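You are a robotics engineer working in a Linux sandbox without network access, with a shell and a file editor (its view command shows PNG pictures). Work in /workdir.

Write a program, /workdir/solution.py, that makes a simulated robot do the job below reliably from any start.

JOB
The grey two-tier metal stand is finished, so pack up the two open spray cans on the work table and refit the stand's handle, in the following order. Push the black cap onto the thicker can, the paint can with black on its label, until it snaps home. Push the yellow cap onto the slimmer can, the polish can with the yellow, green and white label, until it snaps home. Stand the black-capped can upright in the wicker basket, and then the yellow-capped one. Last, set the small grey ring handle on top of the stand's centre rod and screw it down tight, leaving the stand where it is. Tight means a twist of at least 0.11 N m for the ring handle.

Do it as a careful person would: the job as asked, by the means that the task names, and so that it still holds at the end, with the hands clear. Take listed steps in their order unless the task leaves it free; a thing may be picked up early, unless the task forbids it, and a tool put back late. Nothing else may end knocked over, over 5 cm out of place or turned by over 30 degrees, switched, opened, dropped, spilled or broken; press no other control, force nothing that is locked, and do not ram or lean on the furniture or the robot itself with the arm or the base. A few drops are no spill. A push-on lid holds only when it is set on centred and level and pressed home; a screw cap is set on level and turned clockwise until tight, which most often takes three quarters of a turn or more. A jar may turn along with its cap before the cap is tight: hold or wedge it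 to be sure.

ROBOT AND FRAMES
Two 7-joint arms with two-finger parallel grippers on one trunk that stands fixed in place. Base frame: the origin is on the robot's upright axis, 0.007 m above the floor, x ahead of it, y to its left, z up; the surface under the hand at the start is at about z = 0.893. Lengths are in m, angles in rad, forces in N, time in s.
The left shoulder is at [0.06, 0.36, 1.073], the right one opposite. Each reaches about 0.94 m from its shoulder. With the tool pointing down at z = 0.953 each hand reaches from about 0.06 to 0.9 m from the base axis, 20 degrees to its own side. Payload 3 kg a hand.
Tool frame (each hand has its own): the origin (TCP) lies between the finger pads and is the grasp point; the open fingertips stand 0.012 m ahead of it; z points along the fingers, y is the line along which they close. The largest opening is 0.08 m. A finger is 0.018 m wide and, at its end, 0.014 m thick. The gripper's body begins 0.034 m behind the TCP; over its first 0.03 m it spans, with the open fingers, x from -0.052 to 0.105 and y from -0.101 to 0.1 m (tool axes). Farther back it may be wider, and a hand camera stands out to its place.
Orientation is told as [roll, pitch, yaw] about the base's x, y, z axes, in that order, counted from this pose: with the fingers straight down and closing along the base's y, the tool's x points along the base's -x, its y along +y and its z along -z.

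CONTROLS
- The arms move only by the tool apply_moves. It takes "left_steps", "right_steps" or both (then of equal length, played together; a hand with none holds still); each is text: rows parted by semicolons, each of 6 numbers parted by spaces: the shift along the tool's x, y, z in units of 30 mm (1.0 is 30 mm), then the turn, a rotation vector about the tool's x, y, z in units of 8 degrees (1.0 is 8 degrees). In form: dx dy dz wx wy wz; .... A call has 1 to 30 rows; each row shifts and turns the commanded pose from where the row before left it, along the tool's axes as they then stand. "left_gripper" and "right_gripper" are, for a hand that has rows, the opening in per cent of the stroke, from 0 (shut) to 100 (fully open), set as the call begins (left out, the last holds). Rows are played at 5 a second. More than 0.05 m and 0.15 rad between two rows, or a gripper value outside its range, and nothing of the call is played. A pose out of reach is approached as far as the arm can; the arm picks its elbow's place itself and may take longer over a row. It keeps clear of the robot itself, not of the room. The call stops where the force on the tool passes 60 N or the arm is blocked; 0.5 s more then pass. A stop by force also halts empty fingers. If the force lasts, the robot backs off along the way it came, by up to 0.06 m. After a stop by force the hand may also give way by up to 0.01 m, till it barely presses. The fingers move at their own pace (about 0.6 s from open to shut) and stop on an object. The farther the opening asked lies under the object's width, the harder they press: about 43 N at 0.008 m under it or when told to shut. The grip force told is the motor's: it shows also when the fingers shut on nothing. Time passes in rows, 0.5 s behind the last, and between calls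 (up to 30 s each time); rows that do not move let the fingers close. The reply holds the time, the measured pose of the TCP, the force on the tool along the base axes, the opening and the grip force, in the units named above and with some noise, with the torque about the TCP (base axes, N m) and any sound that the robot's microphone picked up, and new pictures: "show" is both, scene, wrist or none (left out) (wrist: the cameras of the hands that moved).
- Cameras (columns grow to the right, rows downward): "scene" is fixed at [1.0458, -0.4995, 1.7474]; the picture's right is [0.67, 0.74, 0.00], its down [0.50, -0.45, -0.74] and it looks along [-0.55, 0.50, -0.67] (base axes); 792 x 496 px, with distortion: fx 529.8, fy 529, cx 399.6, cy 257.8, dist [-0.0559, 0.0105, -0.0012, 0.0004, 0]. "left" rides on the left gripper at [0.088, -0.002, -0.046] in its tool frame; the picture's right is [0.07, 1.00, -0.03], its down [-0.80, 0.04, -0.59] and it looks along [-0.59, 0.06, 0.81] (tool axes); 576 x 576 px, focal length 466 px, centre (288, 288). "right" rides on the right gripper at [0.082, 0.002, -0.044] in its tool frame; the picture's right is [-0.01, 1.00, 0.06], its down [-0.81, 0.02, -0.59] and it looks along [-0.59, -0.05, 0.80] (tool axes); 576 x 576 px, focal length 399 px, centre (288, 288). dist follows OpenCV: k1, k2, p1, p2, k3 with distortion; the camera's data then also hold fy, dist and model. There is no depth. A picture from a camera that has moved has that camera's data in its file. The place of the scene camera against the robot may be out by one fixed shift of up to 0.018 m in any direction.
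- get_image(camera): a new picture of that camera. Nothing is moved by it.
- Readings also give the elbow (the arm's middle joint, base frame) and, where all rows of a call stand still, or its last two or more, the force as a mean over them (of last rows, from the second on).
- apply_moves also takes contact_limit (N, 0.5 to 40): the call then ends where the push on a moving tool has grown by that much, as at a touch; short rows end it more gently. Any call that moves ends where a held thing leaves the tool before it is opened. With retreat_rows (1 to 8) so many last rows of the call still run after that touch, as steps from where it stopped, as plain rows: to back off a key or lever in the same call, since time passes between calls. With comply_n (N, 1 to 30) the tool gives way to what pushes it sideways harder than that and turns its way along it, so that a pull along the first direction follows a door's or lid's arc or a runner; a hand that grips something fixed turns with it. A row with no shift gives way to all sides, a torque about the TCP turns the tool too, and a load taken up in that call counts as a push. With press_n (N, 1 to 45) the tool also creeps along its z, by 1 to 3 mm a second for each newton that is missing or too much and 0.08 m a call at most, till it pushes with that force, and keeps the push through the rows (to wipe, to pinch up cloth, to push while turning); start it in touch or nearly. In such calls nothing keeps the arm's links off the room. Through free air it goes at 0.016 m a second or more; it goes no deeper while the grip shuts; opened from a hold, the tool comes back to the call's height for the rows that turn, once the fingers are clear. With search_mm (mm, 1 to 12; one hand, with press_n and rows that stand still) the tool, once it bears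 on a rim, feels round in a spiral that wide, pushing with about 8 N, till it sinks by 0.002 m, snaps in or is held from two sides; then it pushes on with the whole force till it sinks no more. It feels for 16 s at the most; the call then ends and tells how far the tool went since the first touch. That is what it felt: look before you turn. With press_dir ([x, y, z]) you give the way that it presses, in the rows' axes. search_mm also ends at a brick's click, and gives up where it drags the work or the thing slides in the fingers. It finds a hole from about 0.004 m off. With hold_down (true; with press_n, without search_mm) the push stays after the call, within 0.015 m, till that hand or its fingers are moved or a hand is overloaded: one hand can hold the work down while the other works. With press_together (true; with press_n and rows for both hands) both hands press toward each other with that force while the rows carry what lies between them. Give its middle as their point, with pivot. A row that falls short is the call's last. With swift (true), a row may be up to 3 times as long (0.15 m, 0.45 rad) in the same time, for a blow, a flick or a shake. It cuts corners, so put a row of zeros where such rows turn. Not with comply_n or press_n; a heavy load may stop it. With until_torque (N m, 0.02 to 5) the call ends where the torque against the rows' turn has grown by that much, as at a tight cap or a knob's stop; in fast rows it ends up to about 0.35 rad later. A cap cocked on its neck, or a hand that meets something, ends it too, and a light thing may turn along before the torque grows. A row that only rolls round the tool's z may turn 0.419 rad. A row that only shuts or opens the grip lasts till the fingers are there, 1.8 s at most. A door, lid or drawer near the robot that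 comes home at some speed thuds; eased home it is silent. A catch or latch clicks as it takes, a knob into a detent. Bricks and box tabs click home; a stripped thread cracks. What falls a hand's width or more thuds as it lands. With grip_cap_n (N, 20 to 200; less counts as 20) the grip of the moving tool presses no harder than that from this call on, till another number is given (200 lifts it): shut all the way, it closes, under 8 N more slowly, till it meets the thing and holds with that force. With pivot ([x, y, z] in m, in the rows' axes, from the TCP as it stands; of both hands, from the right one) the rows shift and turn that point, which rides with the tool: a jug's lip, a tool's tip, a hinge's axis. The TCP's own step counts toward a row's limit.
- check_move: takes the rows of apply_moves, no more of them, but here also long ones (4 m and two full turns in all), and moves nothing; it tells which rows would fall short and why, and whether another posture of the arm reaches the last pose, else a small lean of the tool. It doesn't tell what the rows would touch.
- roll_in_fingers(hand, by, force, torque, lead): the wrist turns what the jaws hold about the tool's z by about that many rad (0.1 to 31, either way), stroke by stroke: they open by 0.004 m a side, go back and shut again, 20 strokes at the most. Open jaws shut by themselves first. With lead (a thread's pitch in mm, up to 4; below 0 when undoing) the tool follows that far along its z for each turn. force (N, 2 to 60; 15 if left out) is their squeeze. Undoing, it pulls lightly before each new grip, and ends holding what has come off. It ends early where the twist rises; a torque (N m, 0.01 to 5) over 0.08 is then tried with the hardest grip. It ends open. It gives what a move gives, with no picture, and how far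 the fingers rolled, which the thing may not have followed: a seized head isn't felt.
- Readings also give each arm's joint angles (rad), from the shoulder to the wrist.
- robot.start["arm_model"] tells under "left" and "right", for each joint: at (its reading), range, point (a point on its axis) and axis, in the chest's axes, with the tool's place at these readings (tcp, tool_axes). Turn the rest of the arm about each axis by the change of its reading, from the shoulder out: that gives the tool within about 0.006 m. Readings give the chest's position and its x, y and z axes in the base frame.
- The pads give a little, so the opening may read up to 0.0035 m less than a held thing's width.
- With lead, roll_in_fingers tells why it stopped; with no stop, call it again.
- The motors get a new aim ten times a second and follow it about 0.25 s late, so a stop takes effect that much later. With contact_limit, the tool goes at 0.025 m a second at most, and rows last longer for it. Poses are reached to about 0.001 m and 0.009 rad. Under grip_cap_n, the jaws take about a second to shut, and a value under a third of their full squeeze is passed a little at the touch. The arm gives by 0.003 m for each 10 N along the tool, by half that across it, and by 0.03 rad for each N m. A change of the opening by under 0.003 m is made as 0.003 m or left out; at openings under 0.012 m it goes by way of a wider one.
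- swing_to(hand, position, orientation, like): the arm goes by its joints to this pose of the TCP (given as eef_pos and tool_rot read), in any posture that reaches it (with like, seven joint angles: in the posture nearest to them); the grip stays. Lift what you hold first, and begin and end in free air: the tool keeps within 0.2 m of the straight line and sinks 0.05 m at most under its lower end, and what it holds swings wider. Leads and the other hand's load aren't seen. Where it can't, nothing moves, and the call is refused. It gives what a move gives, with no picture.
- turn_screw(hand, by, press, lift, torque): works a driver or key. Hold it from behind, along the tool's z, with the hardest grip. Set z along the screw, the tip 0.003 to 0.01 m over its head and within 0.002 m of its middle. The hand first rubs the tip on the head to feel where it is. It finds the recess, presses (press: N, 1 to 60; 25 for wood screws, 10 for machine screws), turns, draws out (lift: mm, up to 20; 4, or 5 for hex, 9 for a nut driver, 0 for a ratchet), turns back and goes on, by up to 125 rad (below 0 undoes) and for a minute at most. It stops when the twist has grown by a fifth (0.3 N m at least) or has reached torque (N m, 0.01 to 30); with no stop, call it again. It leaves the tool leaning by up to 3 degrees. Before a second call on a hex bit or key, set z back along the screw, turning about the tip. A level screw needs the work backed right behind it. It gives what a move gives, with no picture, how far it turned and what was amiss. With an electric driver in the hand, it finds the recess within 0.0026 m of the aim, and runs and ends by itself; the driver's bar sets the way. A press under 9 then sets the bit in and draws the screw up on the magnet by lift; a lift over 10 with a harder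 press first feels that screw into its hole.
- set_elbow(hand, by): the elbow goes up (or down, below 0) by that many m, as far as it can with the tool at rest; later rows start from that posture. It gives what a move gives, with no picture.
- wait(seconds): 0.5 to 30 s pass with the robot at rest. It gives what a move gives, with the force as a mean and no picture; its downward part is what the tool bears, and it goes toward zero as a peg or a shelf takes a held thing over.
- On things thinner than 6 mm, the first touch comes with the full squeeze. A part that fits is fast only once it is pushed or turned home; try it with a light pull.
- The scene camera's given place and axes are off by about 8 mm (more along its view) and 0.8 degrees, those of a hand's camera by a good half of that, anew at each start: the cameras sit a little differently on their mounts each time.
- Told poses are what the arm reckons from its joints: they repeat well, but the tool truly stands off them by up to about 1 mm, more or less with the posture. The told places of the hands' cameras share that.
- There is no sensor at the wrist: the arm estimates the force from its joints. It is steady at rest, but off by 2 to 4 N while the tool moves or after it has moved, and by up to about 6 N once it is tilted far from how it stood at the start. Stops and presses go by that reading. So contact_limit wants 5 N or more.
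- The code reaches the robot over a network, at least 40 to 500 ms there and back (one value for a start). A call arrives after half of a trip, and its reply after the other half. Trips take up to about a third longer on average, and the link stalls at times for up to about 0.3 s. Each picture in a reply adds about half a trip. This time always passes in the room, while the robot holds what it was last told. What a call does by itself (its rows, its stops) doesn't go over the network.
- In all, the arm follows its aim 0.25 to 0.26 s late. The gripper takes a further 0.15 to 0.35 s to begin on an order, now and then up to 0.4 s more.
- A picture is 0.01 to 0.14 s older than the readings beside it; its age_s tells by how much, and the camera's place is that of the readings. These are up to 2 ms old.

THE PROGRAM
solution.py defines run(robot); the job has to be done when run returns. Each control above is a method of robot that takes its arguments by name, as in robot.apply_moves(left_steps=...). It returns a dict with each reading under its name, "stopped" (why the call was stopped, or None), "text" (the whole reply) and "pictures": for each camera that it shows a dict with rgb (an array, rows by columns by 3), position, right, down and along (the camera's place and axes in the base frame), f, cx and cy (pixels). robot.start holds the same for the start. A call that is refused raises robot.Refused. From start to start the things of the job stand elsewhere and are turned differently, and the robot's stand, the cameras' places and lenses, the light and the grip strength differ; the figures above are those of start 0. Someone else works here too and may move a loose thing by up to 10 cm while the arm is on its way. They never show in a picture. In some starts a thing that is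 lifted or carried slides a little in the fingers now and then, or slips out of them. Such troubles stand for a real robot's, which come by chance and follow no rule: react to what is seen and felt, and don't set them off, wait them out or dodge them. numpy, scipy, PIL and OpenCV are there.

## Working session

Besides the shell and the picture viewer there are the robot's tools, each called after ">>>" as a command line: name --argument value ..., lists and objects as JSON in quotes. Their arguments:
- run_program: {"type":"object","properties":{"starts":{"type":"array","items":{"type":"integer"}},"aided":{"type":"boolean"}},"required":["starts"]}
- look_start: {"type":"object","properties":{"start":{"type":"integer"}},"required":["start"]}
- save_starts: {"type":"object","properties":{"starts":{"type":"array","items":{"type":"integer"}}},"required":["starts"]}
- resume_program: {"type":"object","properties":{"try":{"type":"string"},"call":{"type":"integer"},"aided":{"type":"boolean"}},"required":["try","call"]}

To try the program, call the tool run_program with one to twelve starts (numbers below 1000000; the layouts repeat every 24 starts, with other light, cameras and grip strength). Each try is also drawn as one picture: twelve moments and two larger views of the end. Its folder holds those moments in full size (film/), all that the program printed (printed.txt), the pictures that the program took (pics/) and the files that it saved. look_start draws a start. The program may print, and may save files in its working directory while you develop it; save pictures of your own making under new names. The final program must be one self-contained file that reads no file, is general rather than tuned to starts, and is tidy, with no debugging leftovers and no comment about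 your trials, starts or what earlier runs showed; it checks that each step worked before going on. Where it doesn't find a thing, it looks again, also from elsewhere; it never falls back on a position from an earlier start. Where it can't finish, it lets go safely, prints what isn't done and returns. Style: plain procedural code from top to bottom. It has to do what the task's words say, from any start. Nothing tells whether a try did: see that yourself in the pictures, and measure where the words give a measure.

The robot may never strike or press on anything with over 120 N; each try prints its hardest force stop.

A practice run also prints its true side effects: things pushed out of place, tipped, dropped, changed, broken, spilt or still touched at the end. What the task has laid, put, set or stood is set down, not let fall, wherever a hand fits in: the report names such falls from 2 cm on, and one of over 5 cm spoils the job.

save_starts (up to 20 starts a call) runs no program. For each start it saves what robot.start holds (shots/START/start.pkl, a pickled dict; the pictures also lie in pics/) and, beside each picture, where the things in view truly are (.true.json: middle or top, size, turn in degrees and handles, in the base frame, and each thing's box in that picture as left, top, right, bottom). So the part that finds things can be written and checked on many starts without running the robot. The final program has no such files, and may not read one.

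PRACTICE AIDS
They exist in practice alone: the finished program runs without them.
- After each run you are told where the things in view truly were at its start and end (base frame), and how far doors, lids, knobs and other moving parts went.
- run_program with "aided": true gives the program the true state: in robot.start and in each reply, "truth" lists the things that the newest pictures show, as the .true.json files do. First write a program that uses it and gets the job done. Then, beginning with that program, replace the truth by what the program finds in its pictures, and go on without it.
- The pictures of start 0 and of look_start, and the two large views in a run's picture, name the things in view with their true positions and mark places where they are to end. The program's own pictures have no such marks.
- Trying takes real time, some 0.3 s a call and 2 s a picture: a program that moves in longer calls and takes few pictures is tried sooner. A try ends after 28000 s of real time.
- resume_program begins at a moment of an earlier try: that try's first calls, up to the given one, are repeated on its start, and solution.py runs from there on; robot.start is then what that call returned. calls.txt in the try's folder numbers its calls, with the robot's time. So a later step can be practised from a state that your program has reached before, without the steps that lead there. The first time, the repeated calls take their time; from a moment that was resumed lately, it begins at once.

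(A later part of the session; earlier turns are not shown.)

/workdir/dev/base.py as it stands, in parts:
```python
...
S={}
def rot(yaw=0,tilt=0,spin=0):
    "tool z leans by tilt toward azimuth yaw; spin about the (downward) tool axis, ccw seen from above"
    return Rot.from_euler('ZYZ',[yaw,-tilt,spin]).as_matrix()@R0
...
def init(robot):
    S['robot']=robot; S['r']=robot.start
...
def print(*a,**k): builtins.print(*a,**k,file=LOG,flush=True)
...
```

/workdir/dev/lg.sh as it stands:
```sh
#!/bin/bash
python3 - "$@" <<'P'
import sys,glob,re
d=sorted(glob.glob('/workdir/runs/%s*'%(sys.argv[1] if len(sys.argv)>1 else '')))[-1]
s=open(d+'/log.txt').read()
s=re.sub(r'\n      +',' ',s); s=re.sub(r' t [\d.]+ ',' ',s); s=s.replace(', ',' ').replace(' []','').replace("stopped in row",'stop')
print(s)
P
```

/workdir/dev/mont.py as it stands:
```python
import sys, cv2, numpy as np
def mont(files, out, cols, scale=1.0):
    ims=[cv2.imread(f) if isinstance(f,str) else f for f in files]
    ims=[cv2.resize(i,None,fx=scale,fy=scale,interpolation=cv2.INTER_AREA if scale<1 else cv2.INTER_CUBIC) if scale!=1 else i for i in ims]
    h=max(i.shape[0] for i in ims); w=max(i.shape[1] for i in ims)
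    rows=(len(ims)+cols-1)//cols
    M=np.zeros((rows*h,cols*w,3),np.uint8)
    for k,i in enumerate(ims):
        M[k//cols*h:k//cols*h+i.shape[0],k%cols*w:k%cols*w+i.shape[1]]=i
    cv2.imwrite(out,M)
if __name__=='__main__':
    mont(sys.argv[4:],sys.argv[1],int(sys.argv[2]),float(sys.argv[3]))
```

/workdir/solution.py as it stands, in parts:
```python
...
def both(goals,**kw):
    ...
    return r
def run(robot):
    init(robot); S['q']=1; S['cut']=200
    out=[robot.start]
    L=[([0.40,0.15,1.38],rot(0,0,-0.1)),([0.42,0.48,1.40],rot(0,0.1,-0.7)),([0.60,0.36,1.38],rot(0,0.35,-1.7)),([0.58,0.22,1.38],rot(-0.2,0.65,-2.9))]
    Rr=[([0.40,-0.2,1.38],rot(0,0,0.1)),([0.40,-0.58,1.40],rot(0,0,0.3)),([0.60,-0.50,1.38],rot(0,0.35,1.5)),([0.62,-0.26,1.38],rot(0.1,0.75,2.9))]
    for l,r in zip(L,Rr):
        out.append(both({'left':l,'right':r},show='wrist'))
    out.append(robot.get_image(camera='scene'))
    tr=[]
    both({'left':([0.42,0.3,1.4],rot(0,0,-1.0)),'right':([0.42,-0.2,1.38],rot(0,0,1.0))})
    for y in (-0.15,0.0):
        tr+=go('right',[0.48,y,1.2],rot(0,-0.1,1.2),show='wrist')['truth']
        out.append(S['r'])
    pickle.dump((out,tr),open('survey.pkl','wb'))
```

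```bash
cd /workdir; dev/lg.sh 012_start1 | sed 's/F \[.*w / /' ; python3 - <<'E'
import pickle,sys,numpy as np
sys.path.insert(0,'dev')
from mont import mont
out,tr=pickle.load(open('runs/012_start1/survey.pkl','rb'))
ims=[o['pictures'][h]['rgb'][::-1,::-1,::-1] for h in ('left','right') for o in out[1:5]]
mont(ims,'tmp/a.png',4,0.62)
seen={}
for t in sum([o['truth'] for o in out],[]): seen[t['name'],str(t['size'])]=t
for t in seen.values(): print({k:v for k,v in t.items() if k!='box'})
E
```

```text
 left [0.3995 0.1498 1.3798] [-0.002 0.004 -0.099]  0.0799 0.1 q [0.379 -0.36 0.122 1.635 0.047 1.864 0.408]
 right [0.4005 -0.2006 1.3802] [0.002 0.002 0.098]  0.0799 0.1 q [0.339 -0.424 0.066 1.693 0.031 1.871 0.309]
 left [0.42 0.4803 1.3999] [0.064 -0.078 -0.705]  0.0799 0.1 q [0.386 -0.529 -0.438 1.681 -0.222 1.84 -0.78]
 right [0.4005 -0.5805 1.4] [0.0 -0.002 0.302]  0.0799 0.1 q [0.255 -0.391 -0.567 1.522 -0.222 1.943 -0.66]
 left [0.5997 0.3606 1.3802] [0.347 0.042 -1.69]  0.0799 0.1 q [0.642 -0.227 -0.536 1.59 -0.15 1.398 -1.6]
 right [0.6007 -0.4995 1.3808] [-0.347 -0.026 1.503]  0.0799 0.1 q [0.515 -0.164 -0.703 1.511 -0.038 1.412 -1.698]
 left [0.5797 0.2202 1.3804] [0.176 0.629 -3.039]  0.0799 0.1 q [0.916 -0.433 -0.485 1.897 -0.386 1.007 -2.59]
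 right [0.6205 -0.259 1.3802] [-0.218 0.721 2.92]  0.0799 0.1 q [0.831 -0.377 -0.515 1.901 -0.401 0.853 -2.574]
 left [0.4196 0.3004 1.4003] [0.0 -0.004 -1.004]  0.0799 0.1 q [0.494 -0.438 -0.211 1.634 -0.094 1.932 -0.733]
 right [0.4195 -0.2001 1.38] [0.0 0.0 1.002]  0.0799 0.2 q [0.572 -0.375 -0.108 1.651 -0.04 1.864 -0.543]
 right [0.4792 -0.1502 1.1996] [0.09 0.037 1.208]  0.0799 0.0 q [0.593 -0.236 -0.129 1.981 0.012 1.484 -0.738]
 right [0.4799 0.0001 1.1995] [0.089 0.039 1.206]  0.0799 0.1 q [0.681 0.023 0.007 1.696 0.058 1.501 -0.522]

{'name': 'spray can', 'centre': [0.891, 0.033, 0.994], 'size': [0.068, 0.068, 0.183], 'yaw': 164.0, 'tilt': 0, 'foot_top_z': [0.902, 1.085]}
{'name': 'furniture polish can', 'centre': [0.772, 0.085, 0.994], 'size': [0.054, 0.054, 0.183], 'yaw': -106.0, 'tilt': 0, 'foot_top_z': [0.902, 1.085]}
{'name': 'wicker basket', 'top': [0.764, -0.519, 0.93], 'size': [0.324, 0.205], 'yaw': 76.0}
{'name': 'two-tier stand', 'centre': [0.496, 0.433, 1.052], 'size': [0.242, 0.242, 0.3], 'yaw': 179.0, 'tilt': 0, 'foot_top_z': [0.902, 1.202]}
{'name': 'wicker basket', 'centre': [0.767, -0.515, 0.987], 'size': [0.386, 0.266, 0.132], 'yaw': 76.0, 'tilt': 6, 'foot_top_z': [0.899, 1.076]}
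{'name': 'lid', 'centre': [0.608, -0.044, 0.928], 'size': [0.068, 0.068, 0.053], 'yaw': 44.0, 'tilt': 0, 'foot_top_z': [0.902, 0.955]}
{'name': 'lid', 'centre': [0.64, 0.082, 0.927], 'size': [0.054, 0.054, 0.049], 'yaw': 39.0, 'tilt': 0, 'foot_top_z': [0.902, 0.951]}
{'name': 'ring handle', 'centre': [0.522, 0.233, 0.908], 'size': [0.057, 0.016, 0.07], 'yaw': 139.0, 'tilt': 95, 'foot_top_z': [0.897, 0.919]}
```

View /workdir/tmp/a.png

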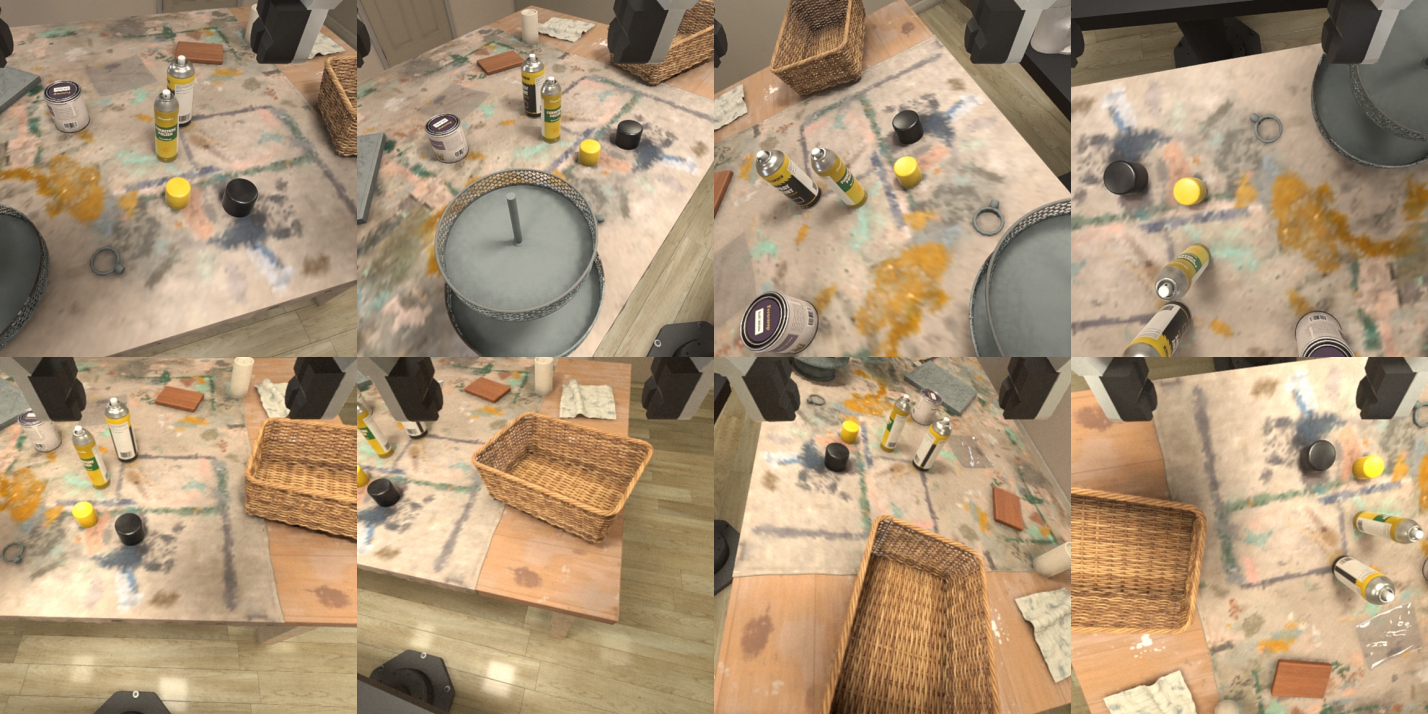

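```bash
cd /workdir; cat > dev/reg.py <<'E'
import pickle,sys,numpy as np,cv2,json
def proj(p,X):
    d=X-p['position']; x=d@p['right']/(d@p['along']); y=d@p['down']/(d@p['along'])
    k1,k2,p1,p2,k3=p.get('dist',np.zeros(5)); r2=np.minimum(x*x+y*y,1.5); k=1+k1*r2+k2*r2*r2+k3*r2**3
    return np.stack([p['f']*(x*k+2*p1*x*y+p2*(r2+2*x*x))+p['cx'],p.get('fy',p['f'])*(y*k+p1*(r2+2*y*y)+2*p2*x*y)+p['cy']],-1)
def ray(p,uv):
    K=np.array([[p['f'],0,p['cx']],[0,p['fy'],p['cy']],[0,0,1]])
    x,y=cv2.undistortPoints(np.array([[uv]],float),K,p['dist'])[0,0]
    return p['along']+x*p['right']+y*p['down']
sift=cv2.SIFT_create(contrastThreshold=0.01)
F={};P={};Z={};T={}
for i in range(24):
    p=pickle.load(open(f'shots/{i}/start.pkl','rb'))['pictures']['scene']; P[i]=p
    T[i]=json.load(open(f'shots/{i}/pics/000_scene.true.json'))['things']
    z=Z[i]=T[i][0]['foot_top_z'][0]
    X,Y=np.meshgrid(np.arange(0.3,1.4,0.002),np.arange(-0.9,0.9,0.002))
    uv=proj(p,np.dstack([X,Y,X*0+z])).astype(np.float32)
    g=cv2.cvtColor(cv2.remap(p['rgb'],uv,None,cv2.INTER_LINEAR),cv2.COLOR_RGB2GRAY)
    k,d=sift.detectAndCompute(g,None); F[i]=(np.array([q.pt for q in k])*0.002+[0.3,-0.9],d)
A={}
for i in range(24):
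    m=[a for a,b in cv2.BFMatcher().knnMatch(F[18][1],F[i][1],k=2) if a.distance<0.8*b.distance]
    A[i],inl=cv2.estimateAffinePartial2D(F[18][0][[a.queryIdx for a in m]],F[i][0][[a.trainIdx for a in m]],ransacReprojThreshold=0.01)
# candlestick top seen in 18 at (618,32) and in 0 at (730,12)
p=P[18]; d=ray(p,(618,32)); best=[]
for z in np.arange(1.2,1.6,0.005):
    X=p['position']+d*(z-p['position'][2])/d[2]
    X0=np.r_[A[0]@np.r_[X[:2],1],z-Z[18]+Z[0]]
    X7=np.r_[A[7]@np.r_[X[:2],1],z-Z[18]+Z[7]]
    best.append((np.linalg.norm(proj(P[0],X0)-[730,12])+np.linalg.norm(proj(P[7],X7)-[490,13]),*X))
b=min(best); print(b)
for i in range(24):
    inv=cv2.invertAffineTransform(A[i])
    print(i,'candle',(A[i]@[b[1],b[2],1]).round(2),'yaw',np.degrees(np.arctan2(A[i][1,0],A[i][0,0])).round(0),'in table frame:',*[(inv@np.r_[t.get('centre',t.get('top'))[:2],1]).round(2) for t in T[i][:4]])
E
python3 dev/reg.py
```

```text
(np.float64(48.77467042899288), np.float64(0.6591001204106806), np.float64(0.5251907868511844), np.float64(1.4449999999999947))
0 candle [0.62 0.63] yaw 6.0 in table frame: [ 0.81 -0.25] [0.65 0.08] [ 0.52 -0.38] [0.57 0.33]
1 candle [0.68 0.61] yaw 8.0 in table frame: [ 0.78 -0.07] [ 0.67 -0.01] [ 0.58 -0.6 ] [0.45 0.38]
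2 candle [0.73 0.58] yaw 1.0 in table frame: [ 0.82 -0.29] [ 0.81 -0.15] [ 0.55 -0.62] [0.58 0.3 ]
3 candle [0.69 0.57] yaw -2.0 in table frame: [ 0.92 -0.17] [ 0.79 -0.08] [ 0.54 -0.4 ] [0.58 0.31]
4 candle [0.68 0.55] yaw 5.0 in table frame: [ 0.83 -0.26] [0.74 0.12] [ 0.53 -0.38] [0.69 0.38]
5 candle [0.64 0.57] yaw 7.0 in table frame: [ 0.63 -0.02] [ 0.79 -0.05] [ 0.6  -0.61] [0.49 0.35]
6 candle [0.61 0.56] yaw 9.0 in table frame: [ 0.83 -0.14] [0.65 0.13] [ 0.52 -0.36] [0.47 0.37]
7 candle [0.54 0.51] yaw 8.0 in table frame: [ 0.91 -0.14] [0.71 0.08] [ 0.54 -0.3 ] [0.67 0.27]
8 candle [0.61 0.62] yaw 8.0 in table frame: [ 0.69 -0.19] [ 0.81 -0.11] [ 0.56 -0.57] [0.58 0.36]
9 candle [0.61 0.64] yaw 7.0 in table frame: [ 0.68 -0.17] [ 0.84 -0.17] [ 0.6 -0.6] [0.48 0.3 ]
10 candle [0.68 0.58] yaw 9.0 in table frame: [ 0.8  -0.36] [ 0.82 -0.13] [ 0.51 -0.38] [0.64 0.25]
11 candle [0.73 0.64] yaw 4.0 in table frame: [ 0.58 -0.14] [ 0.83 -0.07] [ 0.57 -0.6 ] [0.57 0.33]
12 candle [0.72 0.51] yaw -3.0 in table frame: [ 0.86 -0.2 ] [0.66 0.08] [ 0.59 -0.57] [0.65 0.26]
13 candle [0.65 0.59] yaw 3.0 in table frame: [ 0.88 -0.04] [0.7  0.03] [ 0.59 -0.63] [0.63 0.29]
14 candle [0.68 0.5 ] yaw -0.0 in table frame: [ 0.95 -0.22] [0.79 0.04] [ 0.61 -0.62] [0.62 0.32]
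15 candle [0.67 0.55] yaw 3.0 in table frame: [ 0.56 -0.05] [ 0.8  -0.02] [ 0.49 -0.39] [0.51 0.3 ]
16 candle [0.8  0.47] yaw -3.0 in table frame: [ 0.78 -0.36] [ 0.79 -0.13] [ 0.51 -0.38] [0.49 0.35]
17 candle [0.74 0.55] yaw 0.0 in table frame: [ 0.7 -0.1] [ 0.8  -0.08] [ 0.52 -0.39] [0.45 0.35]
18 candle [0.66 0.53] yaw 0.0 in table frame: [ 0.62 -0.03] [ 0.9  -0.13] [ 0.6  -0.57] [0.59 0.3 ]
19 candle [0.62 0.6 ] yaw 4.0 in table frame: [ 0.85 -0.15] [ 0.64 -0.11] [ 0.54 -0.36] [0.5  0.35]
20 candle [0.6  0.56] yaw 7.0 in table frame: [ 0.78 -0.07] [ 0.62 -0.17] [ 0.53 -0.36] [0.62 0.34]
21 candle [0.69 0.49] yaw -1.0 in table frame: [ 0.87 -0.13] [ 0.75 -0.21] [ 0.54 -0.39] [0.56 0.33]
22 candle [0.7  0.53] yaw -0.0 in table frame: [ 0.66 -0.19] [ 0.7  -0.09] [ 0.52 -0.39] [0.57 0.33]
23 candle [0.61 0.64] yaw 6.0 in table frame: [ 0.8 -0.2] [0.62 0.03] [ 0.59 -0.6 ] [0.59 0.31]
```

```bash
cd /workdir; sed -i '/^# candlestick/,$d' dev/reg.py; cat >> dev/reg.py <<'E'
for i,base,top in [(18,(585,172),(618,32)),(0,(672,195),(730,12)),(22,(583,165),(612,27)),(7,(478,160),(490,13))]:
    p=P[i]; d=ray(p,base); X=p['position']+d*(Z[i]-p['position'][2])/d[2]
    e=ray(p,top); t=(X-p['position'])[:2]@e[:2]/(e[:2]@e[:2]); print(i,X.round(2),(p['position']+e*t).round(2),(cv2.invertAffineTransform(A[i])@np.r_[X[:2],1]).round(2))
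    if i==18: X18=X
print(np.array([A[i]@np.r_[X18[:2],1] for i in range(24)]).round(2).tolist())
E
python3 dev/reg.py
```

```text
18 [0.62 0.72 0.9 ] [0.59 0.71 1.4 ] [0.62 0.72]
0 [0.66 0.88 0.89] [0.63 0.88 1.38] [0.73 0.78]
22 [0.71 0.73 0.91] [0.67 0.72 1.34] [0.67 0.72]
7 [0.47 0.8  0.9 ] [0.45 0.79 1.4 ] [0.64 0.84]
[[0.57, 0.81], [0.62, 0.8], [0.68, 0.77], [0.66, 0.76], [0.63, 0.74], [0.58, 0.76], [0.54, 0.75], [0.47, 0.69], [0.55, 0.81], [0.55, 0.82], [0.61, 0.76], [0.68, 0.83], [0.69, 0.71], [0.6, 0.79], [0.64, 0.7], [0.62, 0.75], [0.78, 0.67], [0.7, 0.75], [0.62, 0.72], [0.57, 0.79], [0.54, 0.75], [0.65, 0.69], [0.66, 0.73], [0.55, 0.83]]
```

```bash
cd /workdir
python3 - <<'E'
s=open('solution.py').read()
i=s.index('def run(robot)')
s=s[:i]+'''def run(robot):
    init(robot); S['q']=1; S['cut']=200
    out=[robot.start]
    L=[([0.36,0.40,1.42],rot(0,-0.1,0.0)),([0.50,0.44,1.42],rot(0,0.0,-1.2)),([0.66,0.32,1.39],rot(-0.1,0.7,-2.9)),([0.60,0.12,1.38],rot(-0.3,0.3,-0.5)),([0.42,0.05,1.38],rot(0,0,0.9))]
    Rr=[([0.40,-0.10,1.38],rot(0,0,0.7)),([0.60,-0.55,1.40],rot(0,0.35,1.5)),([0.64,-0.36,1.38],rot(0.0,0.75,2.9)),([0.40,-0.52,1.42],rot(0,-0.1,0.0)),([0.46,-0.26,1.40],rot(0,-0.15,-0.8))]
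    for l,r in zip(L,Rr):
        out.append(both({'left':l,'right':r},show='wrist'))
    out.append(both({'left':([0.46,0.06,1.24],rot(0,0,0.9)),'right':([0.46,-0.26,1.22],rot(0,0,1.0))},show='wrist'))
    pickle.dump(out,open('survey.pkl','wb'))
'''
open('solution.py','w').write(s); open('dev/survey.py','w').write(s)
E
```

```text
(no output)
```

>>> run_program --starts '[0,1,2,3,4,5,6,7,8,9,10,11]' --aided true

```text
start 0: the program ran to its end; ended at 23 s after 6 calls; force stops 0; side effects: none; picture: runs/013_start0/film.png
truly, at the start (base frame, m): spray can middle [0.857, -0.113, 0.984], turned 69.0 degrees; furniture polish can middle [0.667, 0.19, 0.997], turned -24.0 degrees; wicker basket top [0.588, -0.272, 0.9], turned -177.0 degrees; two-tier stand middle [0.562, 0.425, 1.043], turned 105.0 degrees
truly, at the end (base frame, m): spray can middle [0.857, -0.113, 0.984], turned 69.0 degrees; furniture polish can middle [0.667, 0.19, 0.997], turned -24.0 degrees; wicker basket top [0.588, -0.272, 0.9], turned -177.0 degrees; two-tier stand middle [0.562, 0.425, 1.043], turned 105.0 degrees; wicker basket middle [0.588, -0.272, 0.953], turned -177.0 degrees; lid middle [0.548, 0.064, 0.92], turned 38.0 degrees; lid middle [0.527, -0.03, 0.919], turned 55.0 degrees; ring handle middle [0.462, 0.242, 0.899], turned 59.0 degrees

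start 1: the program ran to its end; ended at 23 s after 6 calls; force stops 0; side effects: none; picture: runs/013_start1/film.png
truly, at the start (base frame, m): spray can middle [0.891, 0.033, 0.994], turned 164.0 degrees; furniture polish can middle [0.772, 0.085, 0.994], turned -106.0 degrees; wicker basket top [0.764, -0.519, 0.93], turned 76.0 degrees; two-tier stand middle [0.496, 0.433, 1.052], turned 179.0 degrees
truly, at the end (base frame, m): spray can middle [0.891, 0.033, 0.994], turned 164.0 degrees; furniture polish can middle [0.772, 0.085, 0.994], turned -106.0 degrees; wicker basket top [0.764, -0.519, 0.93], turned 76.0 degrees; two-tier stand middle [0.496, 0.433, 1.052], turned 179.0 degrees; lid middle [0.608, -0.044, 0.928], turned 44.0 degrees; lid middle [0.64, 0.082, 0.927], turned 39.0 degrees; ring handle middle [0.522, 0.233, 0.908], turned 139.0 degrees

start 2: the program ran to its end; ended at 22 s after 6 calls; force stops 0; side effects: none; picture: runs/013_start2/film.png
truly, at the start (base frame, m): spray can middle [0.906, -0.229, 1.0], turned -53.0 degrees; furniture polish can middle [0.891, -0.093, 1.006], turned 41.0 degrees; wicker basket top [0.647, -0.559, 0.935], turned 64.0 degrees; two-tier stand middle [0.648, 0.356, 1.057], turned 100.0 degrees
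truly, at the end (base frame, m): spray can middle [0.906, -0.229, 1.0], turned -53.0 degrees; furniture polish can middle [0.891, -0.093, 1.006], turned 41.0 degrees; wicker basket top [0.647, -0.559, 0.935], turned 64.0 degrees; two-tier stand middle [0.648, 0.356, 1.057], turned 100.0 degrees; lid middle [0.553, 0.003, 0.933], turned 31.0 degrees; lid middle [0.562, -0.11, 0.934], turned 139.0 degrees; ring handle middle [0.552, 0.178, 0.913], turned 70.0 degrees; wicker basket middle [0.652, -0.555, 0.996], turned 64.0 degrees

start 3: the program ran to its end; ended at 22 s after 6 calls; force stops 0; side effects: none; picture: runs/013_start3/film.png
truly, at the start (base frame, m): spray can middle [0.934, -0.139, 0.989], turned -108.0 degrees; furniture polish can middle [0.799, -0.046, 1.002], turned 140.0 degrees; wicker basket top [0.545, -0.357, 0.91], turned 174.0 degrees; two-tier stand middle [0.608, 0.356, 1.052], turned -91.0 degrees; wicker basket middle [0.545, -0.357, 0.965], turned 174.0 degrees; lid middle [0.517, -0.111, 0.927], turned 138.0 degrees
truly, at the end (base frame, m): spray can middle [0.934, -0.139, 0.989], turned -108.0 degrees; furniture polish can middle [0.799, -0.046, 1.002], turned 140.0 degrees; wicker basket top [0.545, -0.357, 0.91], turned 174.0 degrees; two-tier stand middle [0.608, 0.356, 1.052], turned -91.0 degrees; wicker basket middle [0.545, -0.357, 0.965], turned 174.0 degrees; lid middle [0.567, 0.053, 0.929], turned 134.0 degrees; lid middle [0.517, -0.111, 0.927], turned 138.0 degrees; ring handle middle [0.517, 0.165, 0.908], turned 89.0 degrees

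start 4: the program ran to its end; ended at 25 s after 6 calls; force stops 0; side effects: none; picture: runs/013_start4/film.png
truly, at the start (base frame, m): spray can middle [0.903, -0.186, 0.979], turned 159.0 degrees; furniture polish can middle [0.787, 0.168, 0.981], turned -68.0 degrees; wicker basket top [0.626, -0.322, 0.899], turned -179.0 degrees; two-tier stand middle [0.72, 0.414, 1.04], turned 176.0 degrees; lid middle [0.575, -0.104, 0.916], turned 84.0 degrees
truly, at the end (base frame, m): spray can middle [0.903, -0.186, 0.979], turned 159.0 degrees; furniture polish can middle [0.787, 0.168, 0.981], turned -68.0 degrees; wicker basket top [0.626, -0.322, 0.899], turned -179.0 degrees; two-tier stand middle [0.72, 0.414, 1.04], turned 176.0 degrees; wicker basket middle [0.626, -0.322, 0.957], turned -179.0 degrees; lid middle [0.556, 0.11, 0.915], turned 99.0 degrees; lid middle [0.575, -0.104, 0.916], turned 84.0 degrees; ring handle middle [0.536, 0.201, 0.896], turned 85.0 degrees

start 5: the program ran to its end; ended at 26 s after 6 calls; force stops 0; side effects: none; picture: runs/013_start5/film.png
truly, at the start (base frame, m): spray can middle [0.673, 0.03, 0.977], turned -156.0 degrees; furniture polish can middle [0.837, 0.019, 0.996], turned 167.0 degrees; wicker basket top [0.718, -0.553, 0.92], turned 94.0 degrees; two-tier stand middle [0.499, 0.38, 1.043], turned -175.0 degrees
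truly, at the end (base frame, m): spray can middle [0.673, 0.03, 0.977], turned -156.0 degrees; furniture polish can middle [0.837, 0.019, 0.996], turned 167.0 degrees; wicker basket top [0.718, -0.553, 0.92], turned 94.0 degrees; two-tier stand middle [0.499, 0.38, 1.043], turned -175.0 degrees; lid middle [0.582, 0.037, 0.921], turned 41.0 degrees; lid middle [0.59, -0.108, 0.917], turned 122.0 degrees; ring handle middle [0.537, 0.187, 0.899], turned 44.0 degrees

start 6: the program ran to its end; ended at 23 s after 6 calls; force stops 0; side effects: none; picture: runs/013_start6/film.png
truly, at the start (base frame, m): spray can middle [0.875, -0.064, 1.001], turned 116.0 degrees; furniture polish can middle [0.658, 0.17, 1.01], turned 60.0 degrees; wicker basket top [0.609, -0.327, 0.913], turned -174.0 degrees; two-tier stand middle [0.445, 0.38, 1.055], turned 168.0 degrees; wicker basket middle [0.609, -0.327, 0.971], turned -174.0 degrees; plastic scraper middle [0.63, -0.571, 0.918], turned 104.0 degrees; lid middle [0.529, -0.112, 0.933], turned 91.0 degrees
truly, at the end (base frame, m): spray can middle [0.875, -0.064, 1.001], turned 116.0 degrees; furniture polish can middle [0.658, 0.17, 1.01], turned 60.0 degrees; wicker basket top [0.609, -0.327, 0.913], turned -174.0 degrees; two-tier stand middle [0.445, 0.38, 1.055], turned 168.0 degrees; wicker basket middle [0.609, -0.327, 0.971], turned -174.0 degrees; lid middle [0.544, 0.059, 0.933], turned 137.0 degrees; lid middle [0.529, -0.112, 0.933], turned 91.0 degrees; ring handle middle [0.472, 0.187, 0.911], turned 53.0 degrees

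start 7: the program ran to its end; ended at 26 s after 6 calls; force stops 0; side effects: none; picture: runs/013_start7/film.png
truly, at the start (base frame, m): spray can middle [0.874, -0.1, 0.99], turned 86.0 degrees; furniture polish can middle [0.647, 0.089, 0.996], turned -38.0 degrees; wicker basket top [0.539, -0.306, 0.907], turned -175.0 degrees; two-tier stand middle [0.578, 0.265, 1.049], turned -84.0 degrees
truly, at the end (base frame, m): spray can middle [0.874, -0.1, 0.99], turned 86.0 degrees; furniture polish can middle [0.647, 0.089, 0.996], turned -38.0 degrees; wicker basket top [0.539, -0.306, 0.907], turned -175.0 degrees; two-tier stand middle [0.578, 0.265, 1.049], turned -84.0 degrees; wicker basket middle [0.539, -0.306, 0.964], turned -175.0 degrees; lid middle [0.477, -0.15, 0.926], turned 71.0 degrees; lid middle [0.467, 0.021, 0.925], turned 96.0 degrees; ring handle middle [0.41, 0.116, 0.905], turned 110.0 degrees; white paint lid middle [0.796, 0.172, 0.996], turned 99.0 degrees

start 8: the program ran to its end; ended at 23 s after 6 calls; force stops 0; side effects: none; picture: runs/013_start8/film.png
truly, at the start (base frame, m): spray can middle [0.748, -0.087, 0.989], turned 13.0 degrees; furniture polish can middle [0.86, 0.019, 1.005], turned -81.0 degrees; wicker basket top [0.68, -0.476, 0.933], turned 103.0 degrees; two-tier stand middle [0.557, 0.446, 1.055], turned 10.0 degrees
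truly, at the end (base frame, m): spray can middle [0.748, -0.087, 0.989], turned 13.0 degrees; furniture polish can middle [0.86, 0.019, 1.005], turned -81.0 degrees; wicker basket top [0.68, -0.476, 0.933], turned 103.0 degrees; two-tier stand middle [0.557, 0.446, 1.055], turned 10.0 degrees; lid middle [0.562, 0.111, 0.932], turned 135.0 degrees; lid middle [0.536, -0.055, 0.929], turned 91.0 degrees; ring handle middle [0.465, 0.241, 0.911], turned 127.0 degrees; wicker basket middle [0.681, -0.471, 0.99], turned 103.0 degrees

start 9: the program ran to its end; ended at 22 s after 6 calls; force stops 0; side effects: none; picture: runs/013_start9/film.png
truly, at the start (base frame, m): spray can middle [0.719, -0.046, 0.987], turned -61.0 degrees; furniture polish can middle [0.877, -0.024, 0.992], turned 141.0 degrees; wicker basket top [0.705, -0.486, 0.925], turned 72.0 degrees; two-tier stand middle [0.468, 0.389, 1.047], turned -176.0 degrees
truly, at the end (base frame, m): spray can middle [0.719, -0.046, 0.987], turned -61.0 degrees; furniture polish can middle [0.877, -0.024, 0.992], turned 141.0 degrees; wicker basket top [0.705, -0.486, 0.925], turned 72.0 degrees; two-tier stand middle [0.468, 0.389, 1.047], turned -176.0 degrees; lid middle [0.496, 0.114, 0.923], turned 67.0 degrees; lid middle [0.531, -0.071, 0.923], turned 144.0 degrees; ring handle middle [0.47, 0.218, 0.903], turned 126.0 degrees; wicker basket middle [0.709, -0.482, 0.983], turned 72.0 degrees

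start 10: the program ran to its end; ended at 24 s after 6 calls; force stops 0; side effects: none; picture: runs/013_start10/film.png
truly, at the start (base frame, m): spray can middle [0.961, -0.26, 1.004], turned 100.0 degrees; furniture polish can middle [0.936, -0.027, 1.015], turned 84.0 degrees; wicker basket top [0.679, -0.32, 0.917], turned -174.0 degrees; two-tier stand middle [0.699, 0.31, 1.06], turned -168.0 degrees
truly, at the end (base frame, m): spray can middle [0.961, -0.26, 1.004], turned 100.0 degrees; furniture polish can middle [0.936, -0.027, 1.015], turned 84.0 degrees; wicker basket top [0.679, -0.32, 0.917], turned -174.0 degrees; two-tier stand middle [0.699, 0.31, 1.06], turned -168.0 degrees; lid middle [0.636, 0.05, 0.938], turned 130.0 degrees; wicker basket middle [0.679, -0.32, 0.97], turned -174.0 degrees; lid middle [0.604, -0.102, 0.937], turned 95.0 degrees; ring handle middle [0.519, 0.195, 0.915], turned 118.0 degrees

start 11: the program ran to its end; ended at 27 s after 6 calls; force stops 0; side effects: none; picture: runs/013_start11/film.png
truly, at the start (base frame, m): spray can middle [0.688, -0.026, 0.988], turned -14.0 degrees; furniture polish can middle [0.93, 0.052, 1.002], turned -57.0 degrees; wicker basket top [0.713, -0.489, 0.929], turned 76.0 degrees; two-tier stand middle [0.652, 0.438, 1.052], turned 101.0 degrees; lid middle [0.561, 0.152, 0.929], turned 100.0 degrees
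truly, at the end (base frame, m): spray can middle [0.688, -0.026, 0.988], turned -14.0 degrees; furniture polish can middle [0.93, 0.052, 1.002], turned -57.0 degrees; wicker basket top [0.713, -0.489, 0.929], turned 76.0 degrees; two-tier stand middle [0.652, 0.438, 1.052], turned 101.0 degrees; lid middle [0.561, 0.152, 0.929], turned 100.0 degrees; lid middle [0.594, -0.054, 0.927], turned 31.0 degrees; ring handle middle [0.542, 0.234, 0.908], turned 90.0 degrees; wicker basket middle [0.717, -0.485, 0.983], turned 76.0 degrees; plastic scraper middle [0.671, -0.502, 0.916], turned 85.0 degrees
```

>>> run_program --starts '[36,37,38,39,40,41,42,43,44,45,46,47]' --aided true

```text
start 36: the program ran to its end; ended at 24 s after 6 calls; force stops 0; side effects: none; picture: runs/014_start36/film.png
truly, at the start (base frame, m): spray can middle [0.881, -0.223, 0.976], turned 12.0 degrees; furniture polish can middle [0.687, 0.069, 0.989], turned 179.0 degrees; wicker basket top [0.579, -0.587, 0.916], turned 73.0 degrees; two-tier stand middle [0.687, 0.245, 1.041], turned -9.0 degrees; lid middle [0.475, 0.039, 0.917], turned 97.0 degrees
truly, at the end (base frame, m): spray can middle [0.881, -0.223, 0.976], turned 12.0 degrees; furniture polish can middle [0.687, 0.069, 0.989], turned 179.0 degrees; wicker basket top [0.579, -0.587, 0.916], turned 73.0 degrees; two-tier stand middle [0.687, 0.245, 1.041], turned -9.0 degrees; lid middle [0.475, 0.039, 0.917], turned 97.0 degrees; lid middle [0.519, -0.158, 0.915], turned 50.0 degrees; ring handle middle [0.5, 0.151, 0.897], turned 31.0 degrees; wicker basket middle [0.583, -0.583, 0.972], turned 73.0 degrees

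start 37: the program ran to its end; ended at 22 s after 6 calls; force stops 0; side effects: none; picture: runs/014_start37/film.png
truly, at the start (base frame, m): spray can middle [0.896, 0.044, 0.992], turned -4.0 degrees; furniture polish can middle [0.71, 0.105, 0.992], turned -115.0 degrees; wicker basket top [0.646, -0.563, 0.922], turned 77.0 degrees; two-tier stand middle [0.632, 0.359, 1.045], turned -2.0 degrees; lid middle [0.543, -0.104, 0.923], turned 109.0 degrees
truly, at the end (base frame, m): spray can middle [0.896, 0.044, 0.992], turned -4.0 degrees; furniture polish can middle [0.71, 0.105, 0.992], turned -115.0 degrees; wicker basket top [0.646, -0.563, 0.922], turned 77.0 degrees; two-tier stand middle [0.632, 0.359, 1.045], turned -2.0 degrees; lid middle [0.565, 0.103, 0.921], turned 59.0 degrees; lid middle [0.543, -0.104, 0.923], turned 109.0 degrees; ring handle middle [0.492, 0.182, 0.901], turned 142.0 degrees; wicker basket middle [0.65, -0.559, 0.978], turned 77.0 degrees

start 38: the program ran to its end; ended at 25 s after 6 calls; force stops 0; side effects: none; picture: runs/014_start38/film.png
truly, at the start (base frame, m): spray can middle [0.972, -0.248, 0.986], turned -48.0 degrees; furniture polish can middle [0.809, 0.014, 0.997], turned 105.0 degrees; wicker basket top [0.62, -0.65, 0.924], turned 86.0 degrees; two-tier stand middle [0.643, 0.297, 1.047], turned -5.0 degrees
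truly, at the end (base frame, m): spray can middle [0.972, -0.248, 0.986], turned -48.0 degrees; furniture polish can middle [0.809, 0.014, 0.997], turned 105.0 degrees; wicker basket top [0.62, -0.65, 0.924], turned 86.0 degrees; two-tier stand middle [0.643, 0.297, 1.047], turned -5.0 degrees; lid middle [0.545, -0.182, 0.922], turned 55.0 degrees; ring handle middle [0.512, 0.097, 0.903], turned 96.0 degrees; lid middle [0.599, 0.005, 0.924], turned 104.0 degrees

start 39: the program ran to its end; ended at 24 s after 6 calls; force stops 0; side effects: none; picture: runs/014_start39/film.png
truly, at the start (base frame, m): spray can middle [0.596, -0.018, 0.98], turned 128.0 degrees; furniture polish can middle [0.835, 0.024, 0.996], turned -20.0 degrees; wicker basket top [0.548, -0.359, 0.901], turned 179.0 degrees; two-tier stand middle [0.532, 0.328, 1.042], turned 90.0 degrees; lid middle [0.517, -0.135, 0.918], turned 32.0 degrees; wicker basket middle [0.548, -0.359, 0.962], turned 179.0 degrees
truly, at the end (base frame, m): spray can middle [0.596, -0.018, 0.98], turned 128.0 degrees; furniture polish can middle [0.835, 0.024, 0.996], turned -20.0 degrees; wicker basket top [0.548, -0.359, 0.901], turned 179.0 degrees; two-tier stand middle [0.532, 0.328, 1.042], turned 90.0 degrees; wicker basket middle [0.548, -0.359, 0.962], turned 179.0 degrees; lid middle [0.519, 0.056, 0.92], turned 52.0 degrees; lid middle [0.517, -0.135, 0.918], turned 32.0 degrees; ring handle middle [0.48, 0.159, 0.898], turned 75.0 degrees

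start 40: the program ran to its end; ended at 22 s after 6 calls; force stops 0; side effects: none; picture: runs/014_start40/film.png
truly, at the start (base frame, m): spray can middle [0.866, -0.4, 0.989], turned 24.0 degrees; furniture polish can middle [0.89, -0.173, 0.998], turned -63.0 degrees; wicker basket top [0.6, -0.398, 0.91], turned 173.0 degrees; two-tier stand middle [0.628, 0.316, 1.052], turned 9.0 degrees
truly, at the end (base frame, m): spray can middle [0.866, -0.4, 0.989], turned 24.0 degrees; furniture polish can middle [0.89, -0.173, 0.998], turned -63.0 degrees; wicker basket top [0.6, -0.398, 0.91], turned 173.0 degrees; two-tier stand middle [0.628, 0.316, 1.052], turned 9.0 degrees; wicker basket middle [0.6, -0.398, 0.972], turned 173.0 degrees; lid middle [0.587, -0.151, 0.927], turned 129.0 degrees; ring handle middle [0.582, 0.125, 0.908], turned 83.0 degrees; lid middle [0.645, 0.012, 0.927], turned 142.0 degrees

start 41: the program ran to its end; ended at 24 s after 6 calls; force stops 0; side effects: none; picture: runs/014_start41/film.png
truly, at the start (base frame, m): spray can middle [0.778, -0.07, 0.99], turned 27.0 degrees; furniture polish can middle [0.876, -0.051, 0.989], turned -123.0 degrees; wicker basket top [0.604, -0.358, 0.903], turned 177.0 degrees; two-tier stand middle [0.529, 0.373, 1.045], turned -179.0 degrees
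truly, at the end (base frame, m): spray can middle [0.778, -0.07, 0.99], turned 27.0 degrees; furniture polish can middle [0.876, -0.051, 0.989], turned -123.0 degrees; wicker basket top [0.604, -0.358, 0.903], turned 177.0 degrees; two-tier stand middle [0.529, 0.373, 1.045], turned -179.0 degrees; wicker basket middle [0.604, -0.358, 0.961], turned 177.0 degrees; lid middle [0.571, -0.118, 0.923], turned 113.0 degrees; lid middle [0.577, -0.023, 0.92], turned 107.0 degrees; ring handle middle [0.545, 0.162, 0.901], turned 144.0 degrees

start 42: the program ran to its end; ended at 23 s after 6 calls; force stops 0; side effects: none; picture: runs/014_start42/film.png
truly, at the start (base frame, m): spray can middle [0.616, -0.03, 0.981], turned 170.0 degrees; furniture polish can middle [0.896, -0.128, 0.994], turned 82.0 degrees; wicker basket top [0.603, -0.574, 0.921], turned 95.0 degrees; two-tier stand middle [0.591, 0.302, 1.045], turned 98.0 degrees
truly, at the end (base frame, m): spray can middle [0.616, -0.03, 0.981], turned 170.0 degrees; furniture polish can middle [0.896, -0.128, 0.994], turned 82.0 degrees; wicker basket top [0.603, -0.574, 0.921], turned 95.0 degrees; two-tier stand middle [0.591, 0.302, 1.045], turned 98.0 degrees; lid middle [0.512, -0.163, 0.92], turned 85.0 degrees; lid middle [0.46, -0.024, 0.922], turned 126.0 degrees; ring handle middle [0.49, 0.137, 0.901], turned 77.0 degrees; wicker basket middle [0.605, -0.569, 0.974], turned 95.0 degrees

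start 43: the program ran to its end; ended at 26 s after 6 calls; force stops 0; side effects: none; picture: runs/014_start43/film.png
truly, at the start (base frame, m): spray can middle [0.861, -0.071, 0.991], turned -73.0 degrees; furniture polish can middle [0.641, -0.046, 1.0], turned -175.0 degrees; wicker basket top [0.554, -0.305, 0.909], turned -179.0 degrees; two-tier stand middle [0.473, 0.412, 1.051], turned -87.0 degrees
truly, at the end (base frame, m): spray can middle [0.861, -0.071, 0.991], turned -73.0 degrees; furniture polish can middle [0.641, -0.046, 1.0], turned -175.0 degrees; wicker basket top [0.554, -0.305, 0.909], turned -179.0 degrees; two-tier stand middle [0.473, 0.412, 1.051], turned -87.0 degrees; wicker basket middle [0.554, -0.305, 0.966], turned -179.0 degrees; lid middle [0.547, 0.099, 0.927], turned 45.0 degrees; lid middle [0.497, -0.074, 0.927], turned 122.0 degrees; ring handle middle [0.465, 0.225, 0.907], turned 90.0 degrees

start 44: the program ran to its end; ended at 23 s after 6 calls; force stops 0; side effects: none; picture: runs/014_start44/film.png
truly, at the start (base frame, m): spray can middle [0.795, -0.013, 0.983], turned 10.0 degrees; furniture polish can middle [0.642, -0.128, 0.995], turned 53.0 degrees; wicker basket top [0.583, -0.333, 0.899], turned -176.0 degrees; two-tier stand middle [0.588, 0.379, 1.041], turned -3.0 degrees
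truly, at the end (base frame, m): spray can middle [0.795, -0.013, 0.983], turned 10.0 degrees; furniture polish can middle [0.642, -0.128, 0.995], turned 53.0 degrees; wicker basket top [0.583, -0.333, 0.899], turned -176.0 degrees; two-tier stand middle [0.588, 0.379, 1.041], turned -3.0 degrees; wicker basket middle [0.583, -0.333, 0.953], turned -176.0 degrees; lid middle [0.548, 0.084, 0.919], turned 120.0 degrees; lid middle [0.523, -0.111, 0.917], turned 130.0 degrees; ring handle middle [0.445, 0.187, 0.897], turned 68.0 degrees

start 45: the program ran to its end; ended at 22 s after 6 calls; force stops 0; side effects: none; picture: runs/014_start45/film.png
truly, at the start (base frame, m): spray can middle [0.896, -0.17, 0.996], turned 133.0 degrees; furniture polish can middle [0.774, -0.253, 0.998], turned -34.0 degrees; wicker basket top [0.554, -0.427, 0.915], turned 176.0 degrees; two-tier stand middle [0.583, 0.293, 1.057], turned -7.0 degrees; ring handle middle [0.502, 0.106, 0.913], turned 39.0 degrees
truly, at the end (base frame, m): spray can middle [0.896, -0.17, 0.996], turned 133.0 degrees; furniture polish can middle [0.774, -0.253, 0.998], turned -34.0 degrees; wicker basket top [0.554, -0.427, 0.915], turned 176.0 degrees; two-tier stand middle [0.583, 0.293, 1.057], turned -7.0 degrees; lid middle [0.526, -0.184, 0.933], turned 137.0 degrees; wicker basket middle [0.554, -0.427, 0.972], turned 176.0 degrees; ring handle middle [0.502, 0.106, 0.913], turned 39.0 degrees; lid middle [0.583, -0.017, 0.932], turned 129.0 degrees

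start 46: the program ran to its end; ended at 23 s after 6 calls; force stops 0; side effects: none; picture: runs/014_start46/film.png
truly, at the start (base frame, m): spray can middle [0.7, -0.18, 0.989], turned -88.0 degrees; furniture polish can middle [0.742, -0.078, 1.005], turned 2.0 degrees; wicker basket top [0.559, -0.38, 0.914], turned 176.0 degrees; two-tier stand middle [0.613, 0.339, 1.056], turned 3.0 degrees
truly, at the end (base frame, m): spray can middle [0.7, -0.18, 0.989], turned -88.0 degrees; furniture polish can middle [0.742, -0.078, 1.005], turned 2.0 degrees; wicker basket top [0.559, -0.38, 0.914], turned 176.0 degrees; two-tier stand middle [0.613, 0.339, 1.056], turned 3.0 degrees; wicker basket middle [0.559, -0.38, 0.971], turned 176.0 degrees; lid middle [0.517, -0.144, 0.93], turned 138.0 degrees; lid middle [0.587, -0.007, 0.933], turned 42.0 degrees; ring handle middle [0.497, 0.133, 0.912], turned 48.0 degrees

start 47: the program ran to its end; ended at 23 s after 6 calls; force stops 0; side effects: none; picture: runs/014_start47/film.png
truly, at the start (base frame, m): spray can middle [0.833, -0.074, 0.997], turned 140.0 degrees; furniture polish can middle [0.624, 0.134, 1.002], turned 23.0 degrees; wicker basket top [0.672, -0.492, 0.93], turned 77.0 degrees; two-tier stand middle [0.563, 0.419, 1.055], turned 97.0 degrees; white paint lid middle [0.808, 0.234, 1.002], turned 85.0 degrees
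truly, at the end (base frame, m): spray can middle [0.833, -0.074, 0.997], turned 140.0 degrees; furniture polish can middle [0.624, 0.134, 1.002], turned 23.0 degrees; wicker basket top [0.672, -0.492, 0.93], turned 77.0 degrees; two-tier stand middle [0.563, 0.419, 1.055], turned 97.0 degrees; lid middle [0.448, 0.053, 0.931], turned 61.0 degrees; lid middle [0.514, -0.084, 0.932], turned 124.0 degrees; ring handle middle [0.435, 0.218, 0.911], turned 62.0 degrees; wicker basket middle [0.676, -0.488, 0.983], turned 77.0 degrees
```

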